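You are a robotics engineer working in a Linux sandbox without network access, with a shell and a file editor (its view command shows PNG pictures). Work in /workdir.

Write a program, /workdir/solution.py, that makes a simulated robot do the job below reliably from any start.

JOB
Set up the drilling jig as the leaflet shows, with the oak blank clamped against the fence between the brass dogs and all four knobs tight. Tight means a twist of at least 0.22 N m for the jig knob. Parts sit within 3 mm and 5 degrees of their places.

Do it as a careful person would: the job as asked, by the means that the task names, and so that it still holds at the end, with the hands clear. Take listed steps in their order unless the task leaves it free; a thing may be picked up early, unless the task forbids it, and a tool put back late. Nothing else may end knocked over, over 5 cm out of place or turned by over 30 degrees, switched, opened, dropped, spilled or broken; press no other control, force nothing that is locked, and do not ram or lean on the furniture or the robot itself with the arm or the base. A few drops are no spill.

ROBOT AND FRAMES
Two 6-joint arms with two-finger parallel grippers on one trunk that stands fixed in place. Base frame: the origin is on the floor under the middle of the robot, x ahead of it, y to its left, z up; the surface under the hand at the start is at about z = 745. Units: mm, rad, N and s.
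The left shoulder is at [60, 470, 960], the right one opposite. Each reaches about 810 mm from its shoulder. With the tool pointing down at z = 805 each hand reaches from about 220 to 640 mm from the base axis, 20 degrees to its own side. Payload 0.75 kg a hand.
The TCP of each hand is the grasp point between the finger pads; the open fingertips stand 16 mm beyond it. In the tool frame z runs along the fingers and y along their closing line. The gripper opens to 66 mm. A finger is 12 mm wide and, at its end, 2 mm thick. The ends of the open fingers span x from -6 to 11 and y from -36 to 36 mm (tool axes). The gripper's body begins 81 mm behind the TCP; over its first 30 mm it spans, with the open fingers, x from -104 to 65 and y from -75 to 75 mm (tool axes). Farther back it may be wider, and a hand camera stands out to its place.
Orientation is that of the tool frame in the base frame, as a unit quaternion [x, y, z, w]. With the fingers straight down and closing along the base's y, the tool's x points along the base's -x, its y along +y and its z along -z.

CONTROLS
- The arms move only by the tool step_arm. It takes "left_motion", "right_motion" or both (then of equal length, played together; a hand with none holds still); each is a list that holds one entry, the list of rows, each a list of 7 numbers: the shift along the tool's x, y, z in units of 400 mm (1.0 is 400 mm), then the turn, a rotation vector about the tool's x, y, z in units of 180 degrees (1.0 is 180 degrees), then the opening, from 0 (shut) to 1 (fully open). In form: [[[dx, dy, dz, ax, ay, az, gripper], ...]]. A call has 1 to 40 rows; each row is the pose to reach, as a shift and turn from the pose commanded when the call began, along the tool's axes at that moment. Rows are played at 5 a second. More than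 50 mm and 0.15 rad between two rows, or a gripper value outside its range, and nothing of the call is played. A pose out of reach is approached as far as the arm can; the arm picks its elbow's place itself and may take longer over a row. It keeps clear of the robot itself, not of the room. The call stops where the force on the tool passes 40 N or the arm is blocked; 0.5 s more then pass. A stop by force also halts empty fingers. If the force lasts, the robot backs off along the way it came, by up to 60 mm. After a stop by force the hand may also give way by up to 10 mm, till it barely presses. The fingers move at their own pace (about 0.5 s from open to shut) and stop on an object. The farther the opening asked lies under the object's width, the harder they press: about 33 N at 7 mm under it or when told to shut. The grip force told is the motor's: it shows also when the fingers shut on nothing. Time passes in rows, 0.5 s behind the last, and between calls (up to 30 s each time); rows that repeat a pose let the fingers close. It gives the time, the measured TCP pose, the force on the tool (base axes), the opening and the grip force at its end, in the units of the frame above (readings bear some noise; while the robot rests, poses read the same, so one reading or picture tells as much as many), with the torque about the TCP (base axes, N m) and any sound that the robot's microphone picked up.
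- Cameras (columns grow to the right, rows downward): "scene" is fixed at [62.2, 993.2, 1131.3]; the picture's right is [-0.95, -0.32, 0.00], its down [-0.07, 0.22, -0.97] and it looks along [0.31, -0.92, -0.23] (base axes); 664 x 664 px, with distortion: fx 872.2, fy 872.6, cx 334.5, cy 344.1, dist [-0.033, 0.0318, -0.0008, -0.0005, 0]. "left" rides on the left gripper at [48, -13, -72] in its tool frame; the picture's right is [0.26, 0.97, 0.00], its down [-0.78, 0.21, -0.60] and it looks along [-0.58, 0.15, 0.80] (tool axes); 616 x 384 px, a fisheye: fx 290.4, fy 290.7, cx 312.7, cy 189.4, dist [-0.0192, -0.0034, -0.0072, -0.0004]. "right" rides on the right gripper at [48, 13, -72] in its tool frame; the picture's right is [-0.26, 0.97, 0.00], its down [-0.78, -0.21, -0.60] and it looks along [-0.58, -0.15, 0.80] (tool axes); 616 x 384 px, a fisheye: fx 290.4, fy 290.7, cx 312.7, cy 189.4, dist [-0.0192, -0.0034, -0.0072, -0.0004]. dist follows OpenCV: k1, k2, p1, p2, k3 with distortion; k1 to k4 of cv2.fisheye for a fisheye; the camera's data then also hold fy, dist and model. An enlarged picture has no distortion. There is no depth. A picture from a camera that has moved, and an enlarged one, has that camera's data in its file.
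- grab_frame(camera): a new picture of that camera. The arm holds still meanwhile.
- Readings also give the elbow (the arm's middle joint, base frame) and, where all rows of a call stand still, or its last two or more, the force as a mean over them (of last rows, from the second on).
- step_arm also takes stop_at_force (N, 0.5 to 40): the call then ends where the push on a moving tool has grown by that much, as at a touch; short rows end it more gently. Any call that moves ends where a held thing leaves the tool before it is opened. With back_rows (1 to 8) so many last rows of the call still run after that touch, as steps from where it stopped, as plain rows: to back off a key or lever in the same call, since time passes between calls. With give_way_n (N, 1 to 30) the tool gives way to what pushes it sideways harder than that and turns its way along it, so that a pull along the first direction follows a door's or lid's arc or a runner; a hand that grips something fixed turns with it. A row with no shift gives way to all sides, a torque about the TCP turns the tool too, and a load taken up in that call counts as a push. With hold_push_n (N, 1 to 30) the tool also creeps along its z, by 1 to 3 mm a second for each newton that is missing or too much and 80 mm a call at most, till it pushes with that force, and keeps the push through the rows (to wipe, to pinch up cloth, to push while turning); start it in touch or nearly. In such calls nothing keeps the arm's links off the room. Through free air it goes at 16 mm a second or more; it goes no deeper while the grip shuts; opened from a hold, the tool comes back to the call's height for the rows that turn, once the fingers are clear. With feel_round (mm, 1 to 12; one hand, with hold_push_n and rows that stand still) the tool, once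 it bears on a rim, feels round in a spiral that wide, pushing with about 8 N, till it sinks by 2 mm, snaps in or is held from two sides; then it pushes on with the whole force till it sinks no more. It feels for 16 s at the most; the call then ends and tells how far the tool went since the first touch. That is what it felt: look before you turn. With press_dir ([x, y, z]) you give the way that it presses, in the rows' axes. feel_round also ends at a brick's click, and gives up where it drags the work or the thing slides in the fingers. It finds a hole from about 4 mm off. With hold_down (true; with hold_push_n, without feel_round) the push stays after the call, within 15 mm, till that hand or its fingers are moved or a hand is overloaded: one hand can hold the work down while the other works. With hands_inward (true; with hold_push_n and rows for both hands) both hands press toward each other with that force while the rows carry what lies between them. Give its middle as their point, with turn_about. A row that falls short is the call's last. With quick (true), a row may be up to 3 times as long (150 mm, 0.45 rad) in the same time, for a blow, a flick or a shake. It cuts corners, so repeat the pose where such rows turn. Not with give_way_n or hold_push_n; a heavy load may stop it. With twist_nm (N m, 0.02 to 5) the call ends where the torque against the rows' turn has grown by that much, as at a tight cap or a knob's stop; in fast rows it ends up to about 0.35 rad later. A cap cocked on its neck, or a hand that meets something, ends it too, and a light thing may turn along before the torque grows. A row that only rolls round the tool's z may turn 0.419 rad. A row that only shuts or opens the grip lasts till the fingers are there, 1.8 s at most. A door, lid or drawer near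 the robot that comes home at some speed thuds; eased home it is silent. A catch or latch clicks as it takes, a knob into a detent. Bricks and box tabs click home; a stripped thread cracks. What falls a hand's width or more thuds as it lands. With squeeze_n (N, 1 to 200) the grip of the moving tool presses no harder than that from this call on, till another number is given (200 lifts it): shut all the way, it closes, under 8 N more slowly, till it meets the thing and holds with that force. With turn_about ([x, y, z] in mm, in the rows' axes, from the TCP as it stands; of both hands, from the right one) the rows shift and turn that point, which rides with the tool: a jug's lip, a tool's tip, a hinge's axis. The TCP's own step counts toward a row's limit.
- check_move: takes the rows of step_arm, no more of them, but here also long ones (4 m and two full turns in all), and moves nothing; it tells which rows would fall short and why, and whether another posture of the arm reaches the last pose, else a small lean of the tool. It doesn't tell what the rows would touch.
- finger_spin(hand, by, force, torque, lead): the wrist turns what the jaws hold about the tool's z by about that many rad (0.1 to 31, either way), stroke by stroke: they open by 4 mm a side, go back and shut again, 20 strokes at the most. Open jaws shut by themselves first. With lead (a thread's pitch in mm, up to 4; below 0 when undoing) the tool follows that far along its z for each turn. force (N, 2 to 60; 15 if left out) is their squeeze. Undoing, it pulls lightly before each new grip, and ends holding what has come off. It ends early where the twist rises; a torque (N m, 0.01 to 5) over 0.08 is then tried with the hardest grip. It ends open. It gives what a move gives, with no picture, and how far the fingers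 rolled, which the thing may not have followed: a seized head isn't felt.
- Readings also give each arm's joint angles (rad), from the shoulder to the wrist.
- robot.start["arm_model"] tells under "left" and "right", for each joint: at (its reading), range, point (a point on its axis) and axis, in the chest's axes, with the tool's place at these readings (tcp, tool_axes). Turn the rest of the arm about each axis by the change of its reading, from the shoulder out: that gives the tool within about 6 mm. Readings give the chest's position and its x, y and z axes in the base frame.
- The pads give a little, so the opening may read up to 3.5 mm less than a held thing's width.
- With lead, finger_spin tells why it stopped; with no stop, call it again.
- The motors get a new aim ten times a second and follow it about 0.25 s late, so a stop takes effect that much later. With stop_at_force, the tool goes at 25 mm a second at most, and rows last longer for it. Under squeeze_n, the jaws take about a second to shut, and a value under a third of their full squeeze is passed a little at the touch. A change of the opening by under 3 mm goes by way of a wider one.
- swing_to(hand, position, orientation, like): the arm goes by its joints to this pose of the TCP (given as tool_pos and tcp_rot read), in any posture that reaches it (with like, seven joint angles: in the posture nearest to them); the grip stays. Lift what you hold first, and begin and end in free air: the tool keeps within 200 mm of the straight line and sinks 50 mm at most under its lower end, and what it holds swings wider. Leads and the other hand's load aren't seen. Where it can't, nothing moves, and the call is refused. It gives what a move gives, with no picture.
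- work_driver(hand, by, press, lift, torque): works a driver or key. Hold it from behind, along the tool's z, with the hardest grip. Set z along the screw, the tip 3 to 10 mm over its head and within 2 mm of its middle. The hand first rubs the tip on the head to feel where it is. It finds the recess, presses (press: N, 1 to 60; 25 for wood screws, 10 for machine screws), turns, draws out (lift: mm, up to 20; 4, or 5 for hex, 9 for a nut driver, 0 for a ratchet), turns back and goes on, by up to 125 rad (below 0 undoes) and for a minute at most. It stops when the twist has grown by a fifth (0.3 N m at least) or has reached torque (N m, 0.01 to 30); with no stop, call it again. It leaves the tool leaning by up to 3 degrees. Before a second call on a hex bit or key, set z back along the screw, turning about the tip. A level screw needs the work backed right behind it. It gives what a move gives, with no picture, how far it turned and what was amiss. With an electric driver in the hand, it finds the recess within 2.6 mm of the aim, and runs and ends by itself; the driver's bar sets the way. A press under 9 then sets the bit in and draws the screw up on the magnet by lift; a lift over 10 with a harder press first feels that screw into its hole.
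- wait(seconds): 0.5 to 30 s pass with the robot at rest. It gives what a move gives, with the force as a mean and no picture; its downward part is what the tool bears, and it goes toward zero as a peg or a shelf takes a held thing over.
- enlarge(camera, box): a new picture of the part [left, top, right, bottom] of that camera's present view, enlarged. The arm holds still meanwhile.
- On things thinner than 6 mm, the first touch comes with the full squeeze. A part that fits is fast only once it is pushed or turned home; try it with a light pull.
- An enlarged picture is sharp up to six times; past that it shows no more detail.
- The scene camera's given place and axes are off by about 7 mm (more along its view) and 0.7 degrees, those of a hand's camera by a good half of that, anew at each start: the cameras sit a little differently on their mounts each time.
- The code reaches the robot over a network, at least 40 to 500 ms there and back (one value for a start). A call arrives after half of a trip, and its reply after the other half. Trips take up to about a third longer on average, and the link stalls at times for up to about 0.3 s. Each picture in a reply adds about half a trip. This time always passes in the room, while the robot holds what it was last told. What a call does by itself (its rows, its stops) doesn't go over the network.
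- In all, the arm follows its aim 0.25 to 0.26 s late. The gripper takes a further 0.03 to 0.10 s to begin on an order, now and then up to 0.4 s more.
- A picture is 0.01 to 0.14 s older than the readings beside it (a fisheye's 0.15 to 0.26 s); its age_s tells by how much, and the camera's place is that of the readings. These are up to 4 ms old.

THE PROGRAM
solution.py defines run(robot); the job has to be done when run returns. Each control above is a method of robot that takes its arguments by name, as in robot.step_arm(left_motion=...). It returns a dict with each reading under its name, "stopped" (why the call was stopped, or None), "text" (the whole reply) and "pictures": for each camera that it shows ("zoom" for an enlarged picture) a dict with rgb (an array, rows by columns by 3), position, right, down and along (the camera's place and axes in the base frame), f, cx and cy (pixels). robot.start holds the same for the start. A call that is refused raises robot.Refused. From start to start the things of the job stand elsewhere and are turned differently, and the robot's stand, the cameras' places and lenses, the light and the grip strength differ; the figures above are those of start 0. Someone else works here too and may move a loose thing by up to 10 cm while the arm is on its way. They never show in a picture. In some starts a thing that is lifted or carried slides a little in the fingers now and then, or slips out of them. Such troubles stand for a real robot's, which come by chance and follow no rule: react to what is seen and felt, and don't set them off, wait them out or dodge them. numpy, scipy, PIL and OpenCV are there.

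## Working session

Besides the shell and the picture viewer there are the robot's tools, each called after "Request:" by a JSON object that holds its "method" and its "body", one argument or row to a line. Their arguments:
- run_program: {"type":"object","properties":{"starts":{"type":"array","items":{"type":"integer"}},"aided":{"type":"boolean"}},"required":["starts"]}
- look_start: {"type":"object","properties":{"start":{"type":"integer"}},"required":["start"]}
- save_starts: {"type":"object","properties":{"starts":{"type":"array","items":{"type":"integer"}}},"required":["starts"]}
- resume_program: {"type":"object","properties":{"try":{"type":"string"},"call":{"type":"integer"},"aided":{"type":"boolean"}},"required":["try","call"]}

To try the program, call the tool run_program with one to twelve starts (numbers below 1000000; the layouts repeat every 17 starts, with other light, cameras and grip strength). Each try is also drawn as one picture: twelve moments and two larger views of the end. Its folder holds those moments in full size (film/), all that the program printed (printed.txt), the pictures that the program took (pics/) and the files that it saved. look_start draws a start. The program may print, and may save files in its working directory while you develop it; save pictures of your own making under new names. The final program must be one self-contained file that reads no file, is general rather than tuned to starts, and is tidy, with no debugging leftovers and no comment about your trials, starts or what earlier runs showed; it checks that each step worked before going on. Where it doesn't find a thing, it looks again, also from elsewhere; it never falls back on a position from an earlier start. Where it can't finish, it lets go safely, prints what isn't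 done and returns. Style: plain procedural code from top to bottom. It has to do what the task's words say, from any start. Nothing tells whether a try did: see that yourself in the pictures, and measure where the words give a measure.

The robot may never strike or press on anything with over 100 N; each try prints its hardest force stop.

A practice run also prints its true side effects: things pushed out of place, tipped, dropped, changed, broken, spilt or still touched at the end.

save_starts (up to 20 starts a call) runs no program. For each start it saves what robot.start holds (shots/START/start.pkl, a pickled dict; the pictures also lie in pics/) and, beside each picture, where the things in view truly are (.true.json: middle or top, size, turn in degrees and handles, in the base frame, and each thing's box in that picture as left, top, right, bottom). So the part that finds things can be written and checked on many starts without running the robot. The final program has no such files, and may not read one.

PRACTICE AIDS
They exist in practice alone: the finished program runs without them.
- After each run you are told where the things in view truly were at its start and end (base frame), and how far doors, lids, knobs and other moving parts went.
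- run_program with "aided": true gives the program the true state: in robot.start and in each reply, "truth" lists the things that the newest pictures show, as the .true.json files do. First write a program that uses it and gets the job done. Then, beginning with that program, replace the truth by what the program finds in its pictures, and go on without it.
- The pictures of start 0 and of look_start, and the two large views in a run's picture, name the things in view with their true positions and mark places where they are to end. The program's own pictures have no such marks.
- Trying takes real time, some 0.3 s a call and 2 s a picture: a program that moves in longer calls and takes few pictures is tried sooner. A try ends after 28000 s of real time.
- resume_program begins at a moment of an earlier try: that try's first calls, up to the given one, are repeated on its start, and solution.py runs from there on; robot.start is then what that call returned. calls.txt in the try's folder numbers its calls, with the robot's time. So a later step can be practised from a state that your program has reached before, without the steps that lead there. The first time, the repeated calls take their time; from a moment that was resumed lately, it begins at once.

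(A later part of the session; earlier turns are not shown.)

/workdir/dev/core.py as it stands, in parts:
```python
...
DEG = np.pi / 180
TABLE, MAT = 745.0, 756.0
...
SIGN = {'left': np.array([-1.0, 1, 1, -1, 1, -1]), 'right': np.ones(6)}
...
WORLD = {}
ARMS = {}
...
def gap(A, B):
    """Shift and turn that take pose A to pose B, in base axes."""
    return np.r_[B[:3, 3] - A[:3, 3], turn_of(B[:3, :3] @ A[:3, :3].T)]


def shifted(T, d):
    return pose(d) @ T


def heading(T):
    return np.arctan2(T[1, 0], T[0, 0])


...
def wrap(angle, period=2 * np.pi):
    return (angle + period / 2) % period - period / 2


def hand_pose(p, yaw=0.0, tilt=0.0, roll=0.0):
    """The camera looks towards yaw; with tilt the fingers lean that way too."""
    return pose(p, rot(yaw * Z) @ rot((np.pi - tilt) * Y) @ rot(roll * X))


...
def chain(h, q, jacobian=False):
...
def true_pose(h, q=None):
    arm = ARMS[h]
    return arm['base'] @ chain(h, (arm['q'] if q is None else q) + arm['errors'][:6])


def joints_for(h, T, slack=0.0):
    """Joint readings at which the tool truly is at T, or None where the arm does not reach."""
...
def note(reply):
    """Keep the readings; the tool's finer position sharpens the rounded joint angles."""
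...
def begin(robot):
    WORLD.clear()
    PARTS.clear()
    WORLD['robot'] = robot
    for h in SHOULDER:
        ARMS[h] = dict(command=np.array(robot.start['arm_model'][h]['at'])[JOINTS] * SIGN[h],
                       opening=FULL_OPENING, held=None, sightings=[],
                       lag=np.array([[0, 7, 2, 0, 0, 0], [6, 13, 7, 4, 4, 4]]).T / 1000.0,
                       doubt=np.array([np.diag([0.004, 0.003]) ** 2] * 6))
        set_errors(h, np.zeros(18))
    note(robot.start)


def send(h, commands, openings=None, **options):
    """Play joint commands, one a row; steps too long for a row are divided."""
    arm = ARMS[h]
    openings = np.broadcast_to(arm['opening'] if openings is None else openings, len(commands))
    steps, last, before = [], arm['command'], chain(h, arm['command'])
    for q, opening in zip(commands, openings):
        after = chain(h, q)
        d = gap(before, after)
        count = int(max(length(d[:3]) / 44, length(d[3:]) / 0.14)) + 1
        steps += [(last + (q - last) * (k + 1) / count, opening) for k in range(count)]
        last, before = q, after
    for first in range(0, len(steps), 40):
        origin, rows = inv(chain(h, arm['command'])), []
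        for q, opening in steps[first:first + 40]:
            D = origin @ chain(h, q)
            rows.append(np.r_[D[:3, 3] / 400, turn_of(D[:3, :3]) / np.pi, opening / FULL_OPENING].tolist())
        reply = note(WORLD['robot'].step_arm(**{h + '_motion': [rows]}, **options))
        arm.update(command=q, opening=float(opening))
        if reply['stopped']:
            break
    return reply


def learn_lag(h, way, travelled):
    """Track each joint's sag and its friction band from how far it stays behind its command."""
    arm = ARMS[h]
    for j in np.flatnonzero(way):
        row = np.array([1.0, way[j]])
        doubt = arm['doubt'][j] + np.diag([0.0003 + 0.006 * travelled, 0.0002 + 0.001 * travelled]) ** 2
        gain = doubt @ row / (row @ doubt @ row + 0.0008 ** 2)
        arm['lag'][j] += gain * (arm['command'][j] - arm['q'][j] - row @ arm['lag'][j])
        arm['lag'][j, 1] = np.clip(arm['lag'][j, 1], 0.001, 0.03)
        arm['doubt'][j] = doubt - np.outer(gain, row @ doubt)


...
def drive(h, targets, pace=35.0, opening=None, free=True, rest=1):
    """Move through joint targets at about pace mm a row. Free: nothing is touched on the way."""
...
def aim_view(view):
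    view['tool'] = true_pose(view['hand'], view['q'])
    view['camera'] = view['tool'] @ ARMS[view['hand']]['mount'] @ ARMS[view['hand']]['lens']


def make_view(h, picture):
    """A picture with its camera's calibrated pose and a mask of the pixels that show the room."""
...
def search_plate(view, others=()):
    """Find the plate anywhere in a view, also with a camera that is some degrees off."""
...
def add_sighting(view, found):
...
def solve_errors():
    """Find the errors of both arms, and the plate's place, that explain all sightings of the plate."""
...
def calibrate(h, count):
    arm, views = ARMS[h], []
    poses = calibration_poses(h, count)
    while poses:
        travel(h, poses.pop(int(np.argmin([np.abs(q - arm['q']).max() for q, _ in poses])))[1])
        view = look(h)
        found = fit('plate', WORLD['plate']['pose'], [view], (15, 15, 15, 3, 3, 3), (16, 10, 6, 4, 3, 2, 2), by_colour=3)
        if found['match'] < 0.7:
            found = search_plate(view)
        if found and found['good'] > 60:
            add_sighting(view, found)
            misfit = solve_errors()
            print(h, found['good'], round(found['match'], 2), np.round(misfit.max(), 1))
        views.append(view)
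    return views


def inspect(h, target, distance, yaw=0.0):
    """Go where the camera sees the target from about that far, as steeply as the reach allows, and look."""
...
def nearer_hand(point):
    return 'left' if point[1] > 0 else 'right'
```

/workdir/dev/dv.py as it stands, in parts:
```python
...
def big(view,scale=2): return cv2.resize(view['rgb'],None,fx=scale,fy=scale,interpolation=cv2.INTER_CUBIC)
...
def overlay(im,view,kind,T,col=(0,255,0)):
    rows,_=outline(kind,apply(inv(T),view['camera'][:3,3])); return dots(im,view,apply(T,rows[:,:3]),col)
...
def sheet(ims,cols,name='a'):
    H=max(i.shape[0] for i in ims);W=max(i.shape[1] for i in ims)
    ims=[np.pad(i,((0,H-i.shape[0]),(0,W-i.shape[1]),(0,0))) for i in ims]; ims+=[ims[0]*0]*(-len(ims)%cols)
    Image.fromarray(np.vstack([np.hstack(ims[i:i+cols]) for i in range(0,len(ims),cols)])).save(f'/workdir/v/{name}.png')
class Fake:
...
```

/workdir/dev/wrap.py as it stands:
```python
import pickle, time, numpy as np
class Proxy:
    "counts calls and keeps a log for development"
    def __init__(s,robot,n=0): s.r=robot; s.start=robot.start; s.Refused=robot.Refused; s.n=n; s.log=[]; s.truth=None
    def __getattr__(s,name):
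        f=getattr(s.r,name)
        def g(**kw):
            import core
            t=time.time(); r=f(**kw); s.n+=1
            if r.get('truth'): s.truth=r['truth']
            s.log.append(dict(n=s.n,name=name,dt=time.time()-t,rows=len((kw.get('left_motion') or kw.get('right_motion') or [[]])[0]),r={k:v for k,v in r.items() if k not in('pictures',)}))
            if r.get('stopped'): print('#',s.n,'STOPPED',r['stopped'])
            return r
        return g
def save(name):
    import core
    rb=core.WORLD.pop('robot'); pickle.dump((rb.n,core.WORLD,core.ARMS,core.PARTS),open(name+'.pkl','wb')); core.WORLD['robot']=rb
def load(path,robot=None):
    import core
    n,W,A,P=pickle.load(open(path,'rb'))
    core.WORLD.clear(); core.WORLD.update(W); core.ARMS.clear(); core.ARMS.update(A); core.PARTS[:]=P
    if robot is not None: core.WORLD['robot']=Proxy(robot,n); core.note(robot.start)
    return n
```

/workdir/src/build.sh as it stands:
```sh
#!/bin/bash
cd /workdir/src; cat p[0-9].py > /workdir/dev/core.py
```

Request:
{"method": "run_program", "body": {
  "starts": [0]
}}

```text
start 0: the program ran to its end; ended at 114 s after 57 calls; force stops 0; side effects: none; picture: runs/009_start0/film.png
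truly, at the start (base frame, mm): drilling jig plate middle [470.0, -170.0, 796.0], turned -90.0 degrees; square insert middle [450.0, 50.0, 765.0], turned -90.0 degrees; cherry fence middle [320.0, -170.0, 774.0], turned -90.0 degrees; oak blank middle [535.0, -450.0, 765.0], turned -90.0 degrees; brass dog middle [535.0, 40.0, 776.0], turned -90.0 degrees; blue heel post middle [388.0, 193.0, 778.0], turned 73.0 degrees; red clamp arm middle [410.0, -458.0, 763.0], turned 90.0 degrees; brass dog middle [535.0, 100.0, 776.0], turned -90.0 degrees; blue heel post middle [528.0, 165.0, 778.0], turned 71.0 degrees; red clamp arm middle [367.0, -590.0, 752.0], turned -90.0 degrees; wide washer middle [358.0, 40.0, 765.0], turned -90.0 degrees; wide washer middle [358.0, -380.0, 765.0], turned -90.0 degrees; wide washer middle [302.0, 40.0, 765.0], turned -90.0 degrees; wide washer middle [302.0, -380.0, 765.0], turned -90.0 degrees; jig knob middle [315.0, 110.0, 767.0], turned -90.0 degrees; jig knob middle [315.0, -450.0, 767.0], turned -90.0 degrees
truly, at the end (base frame, mm): drilling jig plate middle [470.0, -170.0, 796.0], turned -90.0 degrees; square insert middle [450.0, 50.0, 765.0], turned -90.0 degrees; cherry fence middle [320.0, -170.0, 774.0], turned -90.0 degrees; oak blank middle [535.0, -450.0, 765.0], turned -90.0 degrees; brass dog middle [535.0, 40.0, 776.0], turned -90.0 degrees; blue heel post middle [388.0, 193.0, 778.0], turned 73.0 degrees; red clamp arm middle [410.0, -458.0, 763.0], turned 90.0 degrees; brass dog middle [535.0, 100.0, 776.0], turned -90.0 degrees; blue heel post middle [528.0, 165.0, 778.0], turned 71.0 degrees; red clamp arm middle [367.0, -590.0, 752.0], turned -90.0 degrees; wide washer middle [358.0, 40.0, 765.0],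 turned -90.0 degrees; wide washer middle [358.0, -380.0, 765.0], turned -90.0 degrees; wide washer middle [302.0, 40.0, 765.0], turned -90.0 degrees; wide washer middle [302.0, -380.0, 765.0], turned -90.0 degrees; jig knob middle [315.0, 110.0, 767.0], turned -90.0 degrees; jig knob middle [315.0, -450.0, 767.0], turned -90.0 degrees
[ 475.5  -167.67] 0.4327132897606709 3.362136846815091 117.93095397949219
```

```bash
cd /workdir; cat runs/009_start0/out.txt; cd dev; cat > t9.py <<'E'
from dv import *
import wrap as W,sys
W.load(sys.argv[1]+'/survey.pkl')
for h in ARMS: print(h,ARMS[h]['errors'][:6]/DEG,ARMS[h]['errors'][6:9],ARMS[h]['errors'][9:12]/DEG,ARMS[h]['errors'][12:15],ARMS[h]['errors'][15:]/DEG,'\n',ARMS[h]['lag'].T*1000)
V=WORLD['views']
sheet([cv2.resize(overlay(big(v,1),v,'plate',WORLD['plate']['pose'],(255,0,255)),None,fx=.55,fy=.55,interpolation=cv2.INTER_AREA) for v in V],5)
E
python t9.py ../runs/009_start0
```

```text
right 250 0.99 0.4
right 346 0.95 1.3
right 278 0.99 1.9
right 302 0.95 2.2
right 317 0.97 2.4
right 259 0.96 2.8
right 352 0.97 2.9
right 279 0.98 2.9
right 325 0.94 3.1
right 330 0.91 3.4
left 352 0.96 3.4
left 337 0.97 3.4
left 325 0.96 3.4
left 332 0.96 3.4
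left 295 0.97 3.4
left 343 0.98 3.4
left 352 0.97 3.4
left 367 0.97 3.4
left 338 0.96 3.4
[555.5  132.33 756.  ] True
[405.5  132.33 756.  ] True
[255.5  132.33 756.  ] True
[ 275.5  -107.67  756.  ] True
[ 275.5  -247.67  756.  ] True
[ 255.5  -507.67  756.  ] True
[ 405.5  -547.67  756.  ] True
[ 555.5  -507.67  756.  ] True
left [-0.05 -0.33  0.12  1.5  -0.48 -0.46] [ 0.21 -1.78 -1.33] [-0.05  0.22 -0.  ] [-5.05  3.1   0.19] [-0.24  0.03 -0.03] 
 [[ -9.62  11.16  -9.12  12.89   0.46 -14.57]
 [  1.     8.22   2.11   8.58   1.02   1.  ]]
right [ 1.2   0.1  -0.35 -2.68 -1.77  0.19] [-0.21  1.78 -0.84] [-0.22  0.03  0.04] [ 6.54  1.59 -6.06] [-0.12  0.04 -0.  ] 
 [[  8.45  -7.36   1.64 -22.68  -9.93   9.96]
 [  1.61   4.66   4.61   1.93   1.88   1.  ]]
```

```bash
cd /workdir/dev; python - <<'E'
from dv import *
L=pickle.load(open('../runs/009_start0/calls.pkl','rb'))
M=[e for e in L if e['name']=='step_arm']
print(M[3]['r']['text'])
import re
S=set()
for e in M:
    for l in e['r']['text'].split('\n'):
        k=re.sub(r'[-\d.]+','#',l)
        if k not in S: S.add(k); print(e['n'],l[:200])
print([(e['rows'],round(e['dt'],1)) for e in M])
E
head -c 600 ../runs/009_start0/calls.txt
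```

```text
time_s: 17.3
left_tool_pos: [298.4, 440.5, 988.9]
left_tcp_rot: [0.084, 0.996, -0.008, -0.001]
left_ft_force: [2.2, -0.8, -0.7]
left_torque: [0.03, 0.02, 0.03]
left_gripper_width: 66.0
left_finger_force: 0.0
left_joint angles: [0.11, -0.361, 0.0, 2.178, 0.016, 1.326, -0.063]
left_elbow: [11.1, 476.5, 1262.2]
right_tool_pos: [452.9, -318.6, 1008.4]
right_tcp_rot: [0.512, 0.789, 0.314, -0.125]
right_ft_force: [4.4, 1.3, -0.6]
right_torque: [-0.05, 0.07, 0.01]
right_gripper_width: 66.1
right_finger_force: 0.1
right_joint angles: [0.073, 0.08, 0.0, 1.801, 0.733, 1.162, 0.955]
right_elbow: [144.3, -463.7, 1251.4]
right joints allow a turn about the tool's z of: [2.094, -4.014]
chest position: [0.2, 0.0, 959.9]
chest axes: [[1.0, 0.0, 0.0], [0.0, 1.0, 0.0], [0.0, 0.0, 1.0]]
1 time_s: 3.4
1 left_tool_pos: [299.5, 439.6, 989.3]
1 left_tcp_rot: [0.084, 0.996, -0.007, 0.0]
1 left_ft_force: [5.0, -1.6, 1.5]
1 left_torque: [0.02, 0.04, 0.05]
1 left_gripper_width: 66.0
1 left_finger_force: 0.1
1 left_joint angles: [0.115, -0.36, 0.0, 2.175, 0.014, 1.326, -0.059]
1 left_elbow: [10.5, 476.7, 1263.4]
1 right_tool_pos: [336.7, -99.3, 973.7]
1 right_tcp_rot: [-0.002, 1.0, -0.007, -0.009]
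1 right_ft_force: [-1.1, 0.0, 0.2]
1 right_torque: [0.03, -0.04, -0.03]
1 right_gripper_width: 66.1
1 right_finger_force: 0.1
1 right_joint angles: [0.927, 0.393, 0.0, 1.316, 0.005, 1.456, 0.922]
1 right_elbow: [163.0, -333.7, 1216.8]
1 left joints allow a turn about the tool's z of: [2.967, -3.142]
1 chest position: [0.2, 0.0, 959.9]
1 chest axes: [[1.0, 0.0, 0.0], [0.0, 1.0, 0.0], [0.0, 0.0, 1.0]]
2 right joints allow a turn about the tool's z of: [1.571, -4.363]
[(10, 1.6), (12, 1.6), (19, 2.2), (21, 3.1), (26, 3.3), (18, 2.7), (13, 2.1), (9, 1.6), (14, 2.0), (17, 2.3), (18, 2.5), (13, 2.0), (16, 2.0), (6, 1.2), (17, 2.4), (15, 2.3), (7, 1.3), (12, 1.7), (5, 1.2), (7, 1.3), (15, 2.3), (30, 4.1), (4, 1.2), (5, 1.3), (11, 2.0), (11, 2.3), (5, 1.4), (8, 1.5), (6, 1.1), (6, 1.3)]
1 3.4 s step_arm
2 6.8 s step_arm
3 7.0 s grab_frame
4 11.8 s step_arm
5 12.0 s grab_frame
6 17.3 s step_arm
7 17.5 s grab_frame
8 23.7 s step_arm
9 23.9 s grab_frame
10 28.6 s step_arm
11 28.9 s grab_frame
12 32.5 s step_arm
13 32.8 s grab_frame
14 35.6 s step_arm
15 35.8 s grab_frame
16 39.6 s step_arm
17 39.9 s grab_frame
18 44.3 s step_arm
19 44.6 s grab_frame
20 49.3 s step_arm
21 49.5 s grab_frame
22 53.6 s step_arm
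23 57.6 s step_arm
24 57.8 s grab_frame
25 60.1 s step_arm
26 60.4 s grab_frame
27 64.9 s step_arm
28 65.1 s grab_frame
29 69.2 s step_arm
30 69.5 s grab_frame
31 72.1 s step
```

View /workdir/v/a.png

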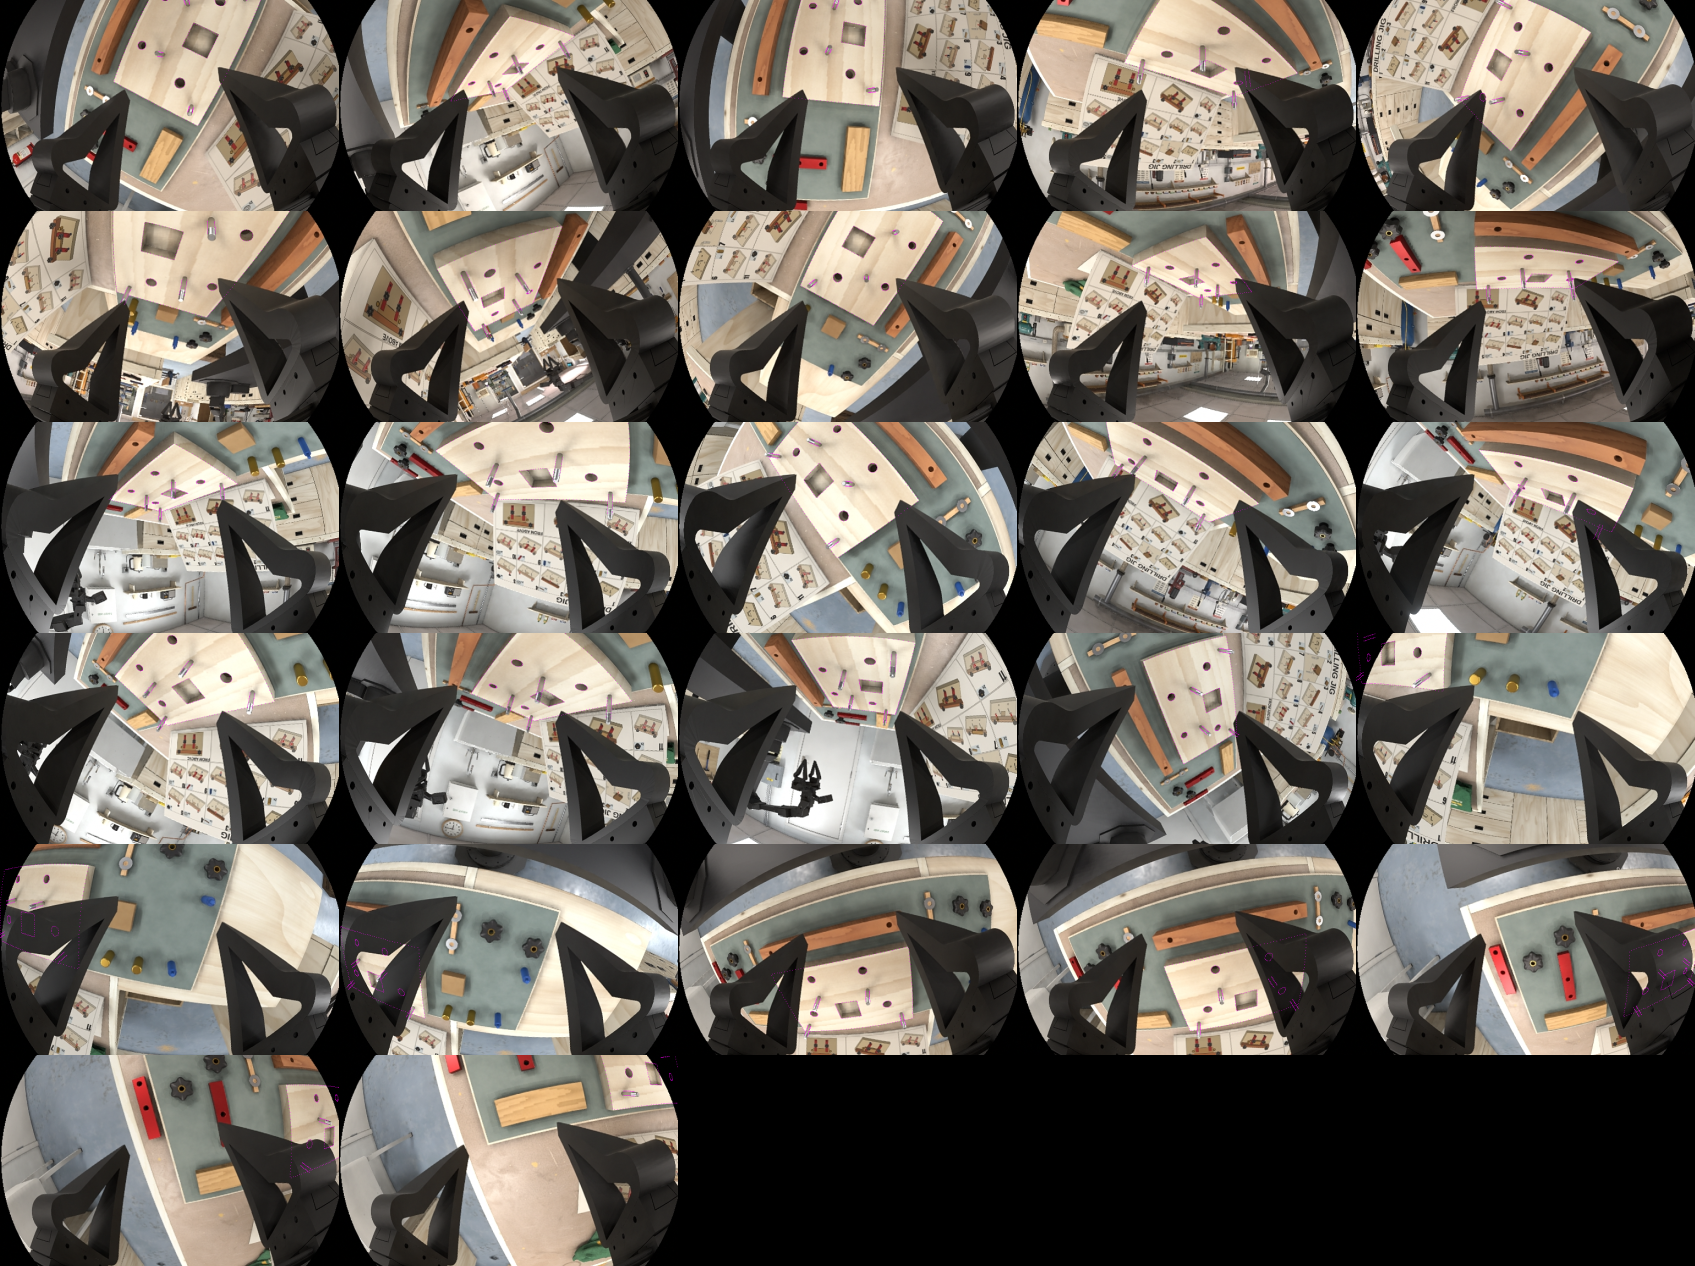

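```bash
cd /workdir; python - <<'E'
s=open('dev/wrap.py').read()
s=s.replace("s.log.append(dict(n=s.n,","s.log.append(dict(before={h:a['command'].copy() for h,a in core.ARMS.items()},kw=kw,n=s.n,")
open('dev/wrap.py','w').write(s)
E
cat > solution.py <<'E'
import sys; sys.path.insert(0,'/workdir/dev')
import io, contextlib, time, pickle
from core import *
import wrap as W
np.set_printoptions(suppress=True,linewidth=200,precision=1)
def run(robot):
  with open('out.txt','w',buffering=1) as f, contextlib.redirect_stdout(f):
    rb=W.Proxy(robot); begin(rb); h='right'; arm=ARMS[h]; out=[]
    def rep(tag,r):
        T,J=chain(h,arm['q'],True); w=np.r_[np.array(r[h+'_ft_force'])/1000,r[h+'_torque']]
        out.append((tag,arm['command'].copy(),arm['q'].copy(),J.T@w))
        print(tag,(arm['command']-arm['q'])*1000,np.round(J.T@w*100))
    def series(tag):
      for p,yaw,tilt in (([400,-200,900],0,0),([480,-100,900],40,30),([350,-550,880],-60,0),([540,-300,900],120,0)):
        q=joints_for(h,hand_pose(p,yaw*DEG,tilt*DEG)); send(h,[q]); 
        for s in (1,-1):
            r=send(h,[q+s*.01*k for k in (1,2,3,4,5,5,5)]); rep(tag,r)
    series('plain')
    T=hand_pose([400,-200,920],0,0); q=joints_for(h,T)
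    r=note(rb.swing_to(hand=h,position=T[:3,3].tolist(),orientation=Rotation.from_matrix(T[:3,:3]).as_quat().tolist(),like=np.insert(q*SIGN[h],2,0).tolist())); arm['command']=q; rep('swing',r); print(r['text'][-300:])
    series('after')
    pickle.dump(out,open('lag.pkl','wb'))
E
```

```text
(no output)
```

Request:
{"method": "run_program", "body": {
  "starts": [0]
}}

```text
start 0: the program ran to its end; ended at 63 s after 25 calls; force stops 0; side effects: none; picture: runs/010_start0/film.png
truly, at the start (base frame, mm): drilling jig plate middle [470.0, -170.0, 796.0], turned -90.0 degrees; square insert middle [450.0, 50.0, 765.0], turned -90.0 degrees; cherry fence middle [320.0, -170.0, 774.0], turned -90.0 degrees; oak blank middle [535.0, -450.0, 765.0], turned -90.0 degrees; brass dog middle [535.0, 40.0, 776.0], turned -90.0 degrees; blue heel post middle [388.0, 193.0, 778.0], turned 73.0 degrees; red clamp arm middle [410.0, -458.0, 763.0], turned 90.0 degrees; brass dog middle [535.0, 100.0, 776.0], turned -90.0 degrees; blue heel post middle [528.0, 165.0, 778.0], turned 71.0 degrees; red clamp arm middle [367.0, -590.0, 752.0], turned -90.0 degrees; wide washer middle [358.0, 40.0, 765.0], turned -90.0 degrees; wide washer middle [358.0, -380.0, 765.0], turned -90.0 degrees; wide washer middle [302.0, 40.0, 765.0], turned -90.0 degrees; wide washer middle [302.0, -380.0, 765.0], turned -90.0 degrees; jig knob middle [315.0, 110.0, 767.0], turned -90.0 degrees; jig knob middle [315.0, -450.0, 767.0], turned -90.0 degrees
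truly, at the end (base frame, mm): drilling jig plate middle [470.0, -170.0, 796.0], turned -90.0 degrees; square insert middle [450.0, 50.0, 765.0], turned -90.0 degrees; cherry fence middle [320.0, -170.0, 774.0], turned -90.0 degrees; oak blank middle [535.0, -450.0, 765.0], turned -90.0 degrees; brass dog middle [535.0, 40.0, 776.0], turned -90.0 degrees; blue heel post middle [388.0, 193.0, 778.0], turned 73.0 degrees; red clamp arm middle [410.0, -458.0, 763.0], turned 90.0 degrees; brass dog middle [535.0, 100.0, 776.0], turned -90.0 degrees; blue heel post middle [528.0, 165.0, 778.0], turned 71.0 degrees; red clamp arm middle [367.0, -590.0, 752.0], turned -90.0 degrees; wide washer middle [358.0, 40.0, 765.0], turned -90.0 degrees; wide washer middle [358.0, -380.0, 765.0], turned -90.0 degrees; wide washer middle [302.0, 40.0, 765.0], turned -90.0 degrees; wide washer middle [302.0, -380.0, 765.0], turned -90.0 degrees; jig knob middle [315.0, 110.0, 767.0], turned -90.0 degrees; jig knob middle [315.0, -450.0, 767.0], turned -90.0 degrees
```

```bash
cd /workdir; cat runs/010_start0/out.txt; cd dev; python - <<'E'
from dv import *
o=pickle.load(open('../runs/010_start0/lag.pkl','rb'))
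o=[e for e in o if e[0]!='swing']
for a,b in zip(o[::2],o[1::2]):
    la,lb=a[1]-a[2],b[1]-b[2]
    print(a[0],'bias',np.round((la+lb)*500,1),'band',np.round((la-lb)*500,1),'K',np.round((a[3]-b[3])/(la-lb)),'tq0',np.round((a[3]+b[3])*50))
E
```

```text
plain [ 6.6  9.3  7.6 -2.6 -0.1  9. ] [ -7. -45.  11. -13.  23.  -7.]
plain [ -4.4 -17.5  -5.2  -8.   -6.8  -4. ] [ 20. 122.  85.  18.  11.   6.]
plain [ 5.4  6.8  4.5 -2.  -0.9  2.3] [ -12. -130.  -96.   -4.  -29.   -0.]
plain [ -5.6 -15.7  -7.6  -9.7  -7.3  -5.6] [ 18. 114.  53.  17.  11.  11.]
plain [  8.1   3.1  -0.3 -25.    5.5  24.8] [  8. -37. -28.  -6.  -1.  -8.]
plain [  0.1 -10.7 -13.2 -30.6   1.4  16.1] [ 55.  63.  -3.  33. -27.   4.]
plain [-0.7  2.9 10.4 -9.4 -4.4  0.7] [-20. -30.  14. -12.  24.   0.]
plain [  3.  -30.5   3.2 -16.9  -5.6   3.6] [ 14. 108.  20.   7. -28.   5.]
swing [  3.9 -31.1  -0.5   0.4  -3.2   4.1] [  -1.   31. -155.   -2. -123.   -4.]
: [5.0, 3.8, -1.4]
right_torque: [-0.01, 0.04, 0.04]
right_gripper_width: 66.1
right_finger_force: 0.0
right_joint angles: [0.668, 0.36, 0.0, 1.6, 0.0, 1.216, 0.667]
right_elbow: [187.7, -366.9, 1222.7]
chest position: [0.2, 0.0, 959.9]
chest axes: [[1.0, 0.0, 0.0], [0.0, 1.0, 0.0], [0.0, 0.0, 1.0]]
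after [ 7.4 -8.9  0.7  1.1 -2.8  7. ] [  2. -23.  18.  -2.  16.  -2.]
after [ -6.3 -24.3 -20.5   0.4   0.8  -4.4] [ 37.  86. -17.  16. -45.   4.]
after [ 4.2 -6.5 -0.3  5.1 -2.7  0.2] [-10. -84. -48. -10. -10.  -6.]
after [ -4.  -30.4 -23.2  -0.6  -1.4  -5.7] [ 23. 182. 130.  13.  38.   6.]
after [ 0.8  0.2 -1.9  4.8 -1.2 -1.2] [-24. -34. -14. -25.   7.  -8.]
after [ -5.7 -22.5  -9.6  -0.5  -9.8  -7. ] [-1. 88. 73.  9. 11.  5.]
after [-0.8 -6.8 -6.2  5.8  4.7 -1.9] [-68. -98. -77. -32. -12.  -6.]
after [ -2.9 -37.8 -12.1  -4.9  -5.8  -4.9] [ -5.  87.  32.   9. -13.   9.]
plain bias [ 1.1 -4.1  1.2 -5.3 -3.5  2.5] band [ 5.5 13.4  6.4  2.7  3.3  6.5] K [-24. -62. -58. -57.  18. -10.] tq0 [ 6. 39. 48.  3. 17. -0.]
plain bias [-0.1 -4.4 -1.6 -5.8 -4.1 -1.6] band [ 5.5 11.2  6.1  3.8  3.2  3.9] K [ -27. -109. -122.  -27.  -61.  -14.] tq0 [  3.  -8. -21.   6.  -9.   5.]
plain bias [  4.1  -3.8  -6.8 -27.8   3.5  20.4] band [4.  6.9 6.4 2.8 2.1 4.4] K [-60. -73. -19. -70.  62. -13.] tq0 [ 32.  13. -15.  14. -14.  -2.]
plain bias [  1.1 -13.8   6.8 -13.2  -5.    2.2] band [-1.9 16.7  3.6  3.7  0.6 -1.5] K [ 92. -41.  -8. -26. 449.  14.] tq0 [-3. 39. 17. -2. -2.  2.]
after bias [  0.6 -16.6  -9.9   0.7  -1.    1.3] band [ 6.9  7.7 10.6  0.4 -1.8  5.7] K [ -25.  -70.   17. -249. -169.   -6.] tq0 [ 20.  32.   0.   7. -14.   1.]
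after bias [  0.1 -18.4 -11.8   2.2  -2.   -2.7] band [ 4.1 11.9 11.4  2.9 -0.7  2.9] K [ -40. -111.  -78.  -39.  351.  -21.] tq0 [ 6. 49. 41.  1. 14. -0.]
after bias [ -2.5 -11.2  -5.7   2.1  -5.5  -4.1] band [ 3.3 11.3  3.8  2.6  4.3  2.9] K [ -35.  -54. -114.  -64.   -5.  -22.] tq0 [-12.  27.  30.  -8.   9.  -1.]
after bias [ -1.8 -22.3  -9.1   0.4  -0.5  -3.4] band [ 1.  15.5  2.9  5.3  5.2  1.5] K [-308.  -60. -184.  -39.    1.  -53.] tq0 [-36.  -6. -23. -11. -12.   1.]
```

```bash
cd /workdir/src; python - <<'E'
s=open('p1.py').read()
s=s.replace("lag=np.array([[0, 7, 2, 0, 0, 0], [6, 13, 7, 4, 4, 4]]).T / 1000.0","lag=np.array([[0, -15, -8, 0, 0, 0], [5, 12, 7, 3, 3, 4]]).T / 1000.0")
s+='''

def resync(h, q):
    """Go to joint angles by an absolute order, after which the commanded pose is known exactly."""
    T = chain(h, q)
    note(WORLD['robot'].swing_to(hand=h, position=T[:3, 3].tolist(), like=np.insert(q * SIGN[h], 2, 0).tolist(),
                                 orientation=Rotation.from_matrix(T[:3, :3]).as_quat().tolist()))
    ARMS[h]['command'] = q
'''
open('p1.py','w').write(s)
E
./build.sh; cat > ../solution.py <<'E'
import sys; sys.path.insert(0,'/workdir/dev')
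import io, contextlib, time, pickle
from core import *
import wrap as W
np.set_printoptions(suppress=True,linewidth=200,precision=1)
def run(robot):
  with open('out.txt','w',buffering=1) as f, contextlib.redirect_stdout(f):
    rb=W.Proxy(robot); begin(rb); h='right'; arm=ARMS[h]; rng=np.random.default_rng(0)
    resync(h,arm['q'].copy())
    for p,yaw,tilt in (([440,-200,900],0,0),([500,-100,900],40,30),([540,-300,900],10,0)):
      for mode in ('all','wrist','all','wrist'):
        G=hand_pose(np.array(p)+rng.uniform(-10,10,3),yaw*DEG,tilt*DEG)
        drive(h,[joints_for(h,shifted(G,30*Z))],20)
        drive(h,[joints_for(h,shifted(G,6*Z))],6); o=[gap(true_pose(h),G)[:3]-[0,0,-6]]
        drive(h,[joints_for(h,G)],2); o.append(gap(true_pose(h),G)[:3])
        for k in range(4):
            q=joints_for(h,G)
            if mode=='wrist':
                T,J=chain(h,arm['q'],True); w=np.array([1,1,0,15,15,60]); e=gap(T,G)
                q=arm['q']+np.r_[0,0,0,np.linalg.lstsq(J[:,3:]*w[:,None],e*w,rcond=None)[0]]
            drive(h,[q],.5); o.append(gap(true_pose(h),G)[:3])
        T=true_pose(h); o2=[]
        for dz in (2,5):
            drive(h,[joints_for(h,shifted(T,-dz*Z))],1); o2.append(gap(T,true_pose(h))[:3])
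        print(mode,*o,'| down',*o2)
      print(arm['lag'].T*1000)
    pickle.dump(rb.log,open('calls.pkl','wb'))
E
```

```text
(no output)
```

Request:
{"method": "resume_program", "body": {
  "try": "010_start0",
  "call": 1
}}

```text
start 0: the program ran to its end; ended at 181 s after 109 calls; force stops 0; side effects: none; picture: runs/011_start0/film.png
truly, at the start (base frame, mm): drilling jig plate middle [470.0, -170.0, 796.0], turned -90.0 degrees; square insert middle [450.0, 50.0, 765.0], turned -90.0 degrees; cherry fence middle [320.0, -170.0, 774.0], turned -90.0 degrees; oak blank middle [535.0, -450.0, 765.0], turned -90.0 degrees; brass dog middle [535.0, 40.0, 776.0], turned -90.0 degrees; blue heel post middle [388.0, 193.0, 778.0], turned 73.0 degrees; red clamp arm middle [410.0, -458.0, 763.0], turned 90.0 degrees; brass dog middle [535.0, 100.0, 776.0], turned -90.0 degrees; blue heel post middle [528.0, 165.0, 778.0], turned 71.0 degrees; red clamp arm middle [367.0, -590.0, 752.0], turned -90.0 degrees; wide washer middle [358.0, 40.0, 765.0], turned -90.0 degrees; wide washer middle [358.0, -380.0, 765.0], turned -90.0 degrees; wide washer middle [302.0, 40.0, 765.0], turned -90.0 degrees; wide washer middle [302.0, -380.0, 765.0], turned -90.0 degrees; jig knob middle [315.0, 110.0, 767.0], turned -90.0 degrees; jig knob middle [315.0, -450.0, 767.0], turned -90.0 degrees
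truly, at the end (base frame, mm): drilling jig plate middle [470.0, -170.0, 796.0], turned -90.0 degrees; square insert middle [450.0, 50.0, 765.0], turned -90.0 degrees; cherry fence middle [320.0, -170.0, 774.0], turned -90.0 degrees; oak blank middle [535.0, -450.0, 765.0], turned -90.0 degrees; brass dog middle [535.0, 40.0, 776.0], turned -90.0 degrees; blue heel post middle [388.0, 193.0, 778.0], turned 73.0 degrees; red clamp arm middle [410.0, -458.0, 763.0], turned 90.0 degrees; brass dog middle [535.0, 100.0, 776.0], turned -90.0 degrees; blue heel post middle [528.0, 165.0, 778.0], turned 71.0 degrees; red clamp arm middle [367.0, -590.0, 752.0], turned -90.0 degrees; wide washer middle [358.0, 40.0, 765.0], turned -90.0 degrees; wide washer middle [358.0, -380.0, 765.0], turned -90.0 degrees; wide washer middle [302.0, 40.0, 765.0], turned -90.0 degrees; wide washer middle [302.0, -380.0, 765.0], turned -90.0 degrees; jig knob middle [315.0, 110.0, 767.0], turned -90.0 degrees; jig knob middle [315.0, -450.0, 767.0], turned -90.0 degrees
```

```bash
cd /workdir; cat runs/011*/out.txt
```

```text
all [-0.1  0.1  0.4] [-0.6  0.3  1.7] [-0.2 -0.5  0.1] [-0.5  1.  -0.7] [-1.1 -0.2 -0.1] [2.1 1.  1.4] | down [-0.5  0.2 -1.2] [ 0.6  0.5 -3.9]
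wrist [-0.4 -0.3  1. ] [ 0.6  0.6 -0.3] [ 0.7  0.3 -0.2] [ 0.  -0.5 -0.3] [-0.3 -0.6 -0.4] [-0.2 -0.6 -0.3] | down [-1.4  0.6 -1.7] [-1.1 -0.1 -4.3]
all [-1.1 -0.9 -1.2] [ 0.8 -0.6 -0.9] [0.8 0.3 1. ] [0.1 0.3 0.7] [-0.5 -1.   0.7] [1.4 0.7 1.1] | down [ 0.8  0.3 -1.6] [ 0.2  0.4 -4.9]
wrist [0.8 0.2 0.1] [ 0.3 -0.3  0.9] [-0.7  0.2  1.3] [-0.7  0.3  1.6] [-0.7  0.2  1.6] [-0.6  0.2  1.7] | down [-2.4 -1.1 -4.6] [ 0.2  0.7 -5.3]
[[  1.2 -20.3  -6.9  -1.2  -1.3   0.4]
 [  4.2  11.    4.3   1.5   1.    3.1]]
all [-1.   0.3 -1.2] [-0.3  0.9 -2.7] [0.5 1.2 1.4] [0.5 1.1 1.6] [0.4 1.4 2.2] [1.5 1.  1.2] | down [ 0.5  0.6 -1.1] [ 0.3  0.5 -4.5]
wrist [-0.5  0.5  0.4] [ 0.  -0.2  0.5] [ 0.  -0.5  0.5] [ 0.  -0.5  0.4] [-0.1 -0.4  0.3] [ 0.  -0.4  0.3] | down [-0.5 -0.3 -1.8] [-1.1 -1.1 -4.9]
all [-2.6  1.7 -0.8] [-0.6 -0.2 -0.2] [-0.1 -1.5 -0.8] [0.4 0.5 0.3] [0.3 0.8 0.3] [-0.2  1.5  0.1] | down [ 1.  -0.9 -2.3] [ 1.5 -0.1 -4.2]
wrist [-0.3 -0.1 -1.2] [ 0.1 -0.2  0. ] [1.2 0.8 0.3] [-0.3 -0.5 -2.3] [-0.1 -0.2 -3.4] [-0.7 -0.7 -5.7] | down [ 0.2  0.4 -3.6] [ 1.   0.2 -3.1]
[[  0.1 -21.7 -16.7   0.4  -5.6  -1.7]
 [  5.   12.9   6.2   1.    2.4   2.9]]
all [ 1.7 -2.  -1.4] [ 0.3 -1.8 -0.1] [ 0.2 -0.5  3. ] [-0.1  0.1  0.1] [-1.3 -0.3 -0.8] [-2.3 -0.4 -2. ] | down [ 0.9  0.8 -2. ] [ 1.4 -0.1 -2.3]
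wrist [-2.3 -0.3 -1.8] [-0.8  0.1 -1.3] [-0.1  0.4 -1. ] [-0.1  0.3 -1.1] [-0.1  0.3 -1.2] [-0.2  0.3 -1.2] | down [ 0.5  0.2 -1.9] [-0.7 -0.4 -6.3]
all [-0.6  0.7  1.1] [0.1 1.  0.4] [ 1.6  0.9 -0.7] [1.5 0.2 0.2] [0.1 0.3 0.3] [0.3 0.4 1.2] | down [ 0.9  0.4 -1.8] [ 0.9  0.3 -3.2]
wrist [-0.5  0.5 -1.9] [0.5 0.1 1.3] [ 0.4 -0.1  1.4] [ 0.4 -0.2  1.3] [ 0.4 -0.2  1.2] [ 0.4 -0.3  1.1] | down [ 0.3  0.4 -1.4] [ 0.7  0.5 -4.8]
[[  1.  -21.2 -11.1   1.    1.4   0.6]
 [  4.4  12.9   4.8   1.    1.    3.1]]
```

```bash
cd /workdir/dev; python - <<'E'
from dv import *
np.set_printoptions(suppress=True,linewidth=200,precision=1,formatter={'float':lambda x:'%6.1f'%x})
L=pickle.load(open('../runs/011_start0/calls.pkl','rb'))
s=pickle.load(open('../shots/0/start.pkl','rb')); begin(Fake(s))
pq=None
for a,b in list(zip(L,L[1:]))[9:37]:
    note(a['r']); q=ARMS['right']['q']; c=b['before']['right']
    if pq is not None: print('%2d'%a['rows'],'dc',(c-pc)*1e3,'dq',(q-pq)*1e3,'lag',(c-q)*1e3)
    pq,pc=q,c
E
```

```text
 4 dc [  38.5  -90.3  -90.9    1.2  139.5   40.1] dq [  33.7  -67.6  -76.3   -0.4  136.6   31.6] lag [   6.6  -30.9  -13.6    0.8   -2.1    7.4]
 6 dc [  -4.0   43.3   64.5   -0.0  -74.4    1.6] dq [   0.1   23.6   50.0   -0.1  -74.5    0.0] lag [   2.4  -11.2    0.9    0.9   -2.1    8.9]
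 4 dc [   0.0    5.3    9.8   -0.0  -14.1    0.0] dq [  -0.1    1.4   14.4   -0.0  -15.4    2.0] lag [   2.5   -7.3   -3.8    1.0   -0.7    7.0]
 4 dc [  -0.1  -12.3   -4.9    0.1   -5.2   -3.0] dq [   0.4    0.2    0.0    0.1   -0.3    0.1] lag [   2.0  -19.8   -8.7    1.0   -5.7    3.9]
 4 dc [   0.4    0.2    0.0   -3.1   -0.1    3.7] dq [   0.5   -0.6    0.3   -0.1   -5.6    0.1] lag [   2.0  -19.1   -8.9   -2.0   -0.2    7.4]
 3 dc [   0.5   -0.6    0.3   -1.2    2.3    0.9] dq [  -0.1    0.2   -0.3    0.2   -1.3   -0.0] lag [   2.6  -19.8   -8.3   -3.5    3.4    8.4]
 3 dc [  -0.1    0.2   -0.3    0.3    0.4   -0.2] dq [   0.1   -0.5    0.9    0.0   -0.6    0.0] lag [   2.3  -19.1   -9.5   -3.2    4.4    8.2]
 4 dc [   0.1   12.5   11.3    3.9  -11.3   -4.1] dq [   1.3    0.1    5.9    3.8   -5.2    3.2] lag [   1.2   -6.8   -4.0   -3.0   -1.7    0.9]
 5 dc [  -4.1    3.5    3.8   -2.0   -8.6   -2.9] dq [  -0.8    1.4    6.9   -1.8  -10.1   -0.4] lag [  -2.1   -4.7   -7.1   -3.3   -0.3   -1.5]
 3 dc [ -19.1    5.5 -116.0   -0.9  108.5  -20.1] dq [ -18.2    8.7 -104.7   -0.7  105.4  -16.0] lag [  -3.0   -7.8  -18.4   -3.5    2.8   -5.7]
 5 dc [  -0.7   23.4   56.6   -1.0  -69.4   -3.7] dq [   0.2   26.4   33.7   -3.5  -60.2   -0.6] lag [  -3.9  -10.8    4.5   -1.0   -6.4   -8.8]
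 5 dc [   0.0    4.8   17.0    6.0  -21.2   -2.7] dq [  -0.4    1.6   19.5    5.5  -20.8   -9.2] lag [  -3.5   -7.6    2.0   -0.6   -6.8   -2.3]
 4 dc [  -0.4    1.0   -8.8   -5.2   -1.1   11.1] dq [  -0.3    4.2   -0.3   -3.1    1.9    4.9] lag [  -3.6  -10.8   -6.5   -2.7   -9.7    3.9]
 5 dc [   4.4  -22.6    0.0    1.3    0.0   -4.3] dq [   0.1   -0.5   -0.3   -2.4   -2.3    1.8] lag [   0.8  -33.0   -6.2    1.0   -7.4   -2.2]
 3 dc [   0.0   -1.4    0.0    1.4   -0.7   -4.3] dq [  -0.1    0.3   -0.5    3.9   -5.4   -7.1] lag [   0.9  -34.6   -5.7   -1.6   -2.6    0.6]
 5 dc [   0.0    0.0    8.7   -3.0    7.3    9.2] dq [  -0.6   -4.7    9.3    0.2    0.1    5.4] lag [   1.5  -29.9   -6.3   -4.7    4.6    4.4]
 4 dc [  -0.2   22.9    7.7    3.0  -15.0   -3.2] dq [   0.9    2.7    1.3   -3.6   -7.0    2.0] lag [   0.4   -9.7    0.2    1.9   -3.5   -0.8]
 5 dc [  -4.4    3.4    5.5    1.0   -7.7   -3.3] dq [  -0.9    1.8    8.8    4.8  -11.7   -4.1] lag [  -3.1   -8.1   -3.1   -1.9    0.6   -0.0]
 3 dc [  -4.9  -23.9 -101.0   -4.4   91.6   -4.2] dq [  -5.5    1.2  -96.8   -1.5   96.2   -1.0] lag [  -2.6  -33.2   -7.4   -4.8   -4.0   -3.2]
 6 dc [   9.2   47.6   60.6   -1.2  -73.6   -1.6] dq [   1.4   21.4   55.1   -1.9  -73.9   -2.0] lag [   5.3   -6.9   -1.9   -4.1   -3.7   -2.8]
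 4 dc [  -9.0    8.4    6.4    1.4  -15.9    3.0] dq [   0.3   13.1    1.7   -0.2  -10.6   -0.3] lag [  -4.0  -11.7    2.8   -2.4   -9.0    0.5]
 3 dc [   5.3   -8.9   -7.0   -4.0    1.8    5.2] dq [  -0.2    0.0    1.4   -4.8   -4.8    0.3] lag [   1.4  -20.6   -5.7   -1.7   -2.4    5.5]
 4 dc [  -0.2    0.0    1.4    3.7    2.0   -0.4] dq [  -0.1   -0.1    1.2   -0.2   -1.7    0.0] lag [   1.3  -20.4   -5.5    2.3    1.3    5.1]
 4 dc [  -0.1   -0.1    1.2    0.2   -1.8   -0.1] dq [  -0.5   -0.2    0.3    1.7   -0.6   -0.2] lag [   1.7  -20.3   -4.5    0.8    0.1    5.1]
 4 dc [  -0.5   -0.2    0.3    2.4   -0.4   -0.9] dq [   0.1    0.1    0.2    0.0    0.1    0.0] lag [   1.1  -20.6   -4.4    3.2   -0.4    4.2]
 4 dc [   0.1   13.5    8.3   -4.4   -9.8   -3.8] dq [   0.8    3.2   11.0    0.6   -5.1    0.1] lag [   0.5  -10.3   -7.1   -1.8   -5.1    0.3]
 4 dc [  -4.2    3.4   -7.9   -1.6   -8.2    0.0] dq [  -0.1    1.6   -0.3   -0.1  -16.0    0.0] lag [  -3.7   -8.5  -14.7   -3.2    2.7    0.3]
```

```bash
cd /workdir/src; python - <<'E'
s=open('p1.py').read()
s=s.replace("[5, 12, 7, 3, 3, 4]]).T / 1000.0","[4, 12, 5, 2, 2, 3]]).T / 1000.0").replace("np.diag([0.004, 0.003]) ** 2","np.diag([0.003, 0.001]) ** 2")
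s=s.replace("""        doubt = arm['doubt'][j] + np.diag([0.0003 + 0.006 * travelled, 0.0002 + 0.001 * travelled]) ** 2
        gain = doubt @ row / (row @ doubt @ row + 0.0008 ** 2)""","""        loaded = j in (1, 2)
        doubt = arm['doubt'][j] + np.diag([0.0002 + (0.006 if loaded else 0.001) * travelled, 0.0001 + 0.001 * loaded * travelled]) ** 2
        gain = doubt @ row / (row @ doubt @ row + 0.003 ** 2)""")
s=s.replace("np.clip(arm['lag'][j, 1], 0.001, 0.03)","np.clip(arm['lag'][j, 1], 0.0015, 0.03)")
open('p1.py','w').write(s)
s=open('p3.py').read()
s=s.replace("            print(h, found['good'], round(found['match'], 2), np.round(misfit.max(), 1))\n","            print(h, found['good'], round(found['match'], 2), np.round(misfit.max(), 1))\n")
open('p3.py','w').write(s)
E
./build.sh; cat > ../solution.py <<'E'
import sys; sys.path.insert(0,'/workdir/dev')
import io, contextlib, time, pickle
from core import *
import wrap as W
np.set_printoptions(suppress=True,linewidth=200,precision=2)
def run(robot):
  t0=time.time()
  with open('out.txt','w',buffering=1) as f, contextlib.redirect_stdout(f):
    rb=W.Proxy(robot); begin(rb)
    make_view('left',robot.start['pictures']['left']); v=make_view('right',robot.start['pictures']['right']); found=search_plate(v)
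    WORLD['plate']=dict(kind='plate',pose=found['pose']); add_sighting(v,found); solve_errors()
    c=WORLD['plate']['pose'][:2,3]; WORLD['mat']=np.array([c+[-220,-400],c+[110,400]])
    for h in ('left','right'): resync(h,ARMS[h]['q'].copy())
    views=calibrate('right',9)+calibrate('left',8)
    c=WORLD['plate']['pose'][:2,3]; WORLD['mat']=np.array([c+[-220,-400],c+[110,400]])
    for dx,dy in ((70,300),(-70,300),(-200,300),(-200,70),(-200,-100),(-190,-340),(-50,-380),(90,-340)):
        p=np.r_[c+[dx,dy],MAT]; v=inspect(nearer_hand(p),p,290); print(p,v is not None)
        if v: views.append(v)
    for v in views: aim_view(v)
    WORLD['views']=views; W.save('survey')
  print(WORLD['plate']['pose'][:2,3],'%.1f %.1f %d'%(heading(WORLD['plate']['pose'])/DEG,solve_errors().max(),time.time()-t0))
E
```

```text
(no output)
```

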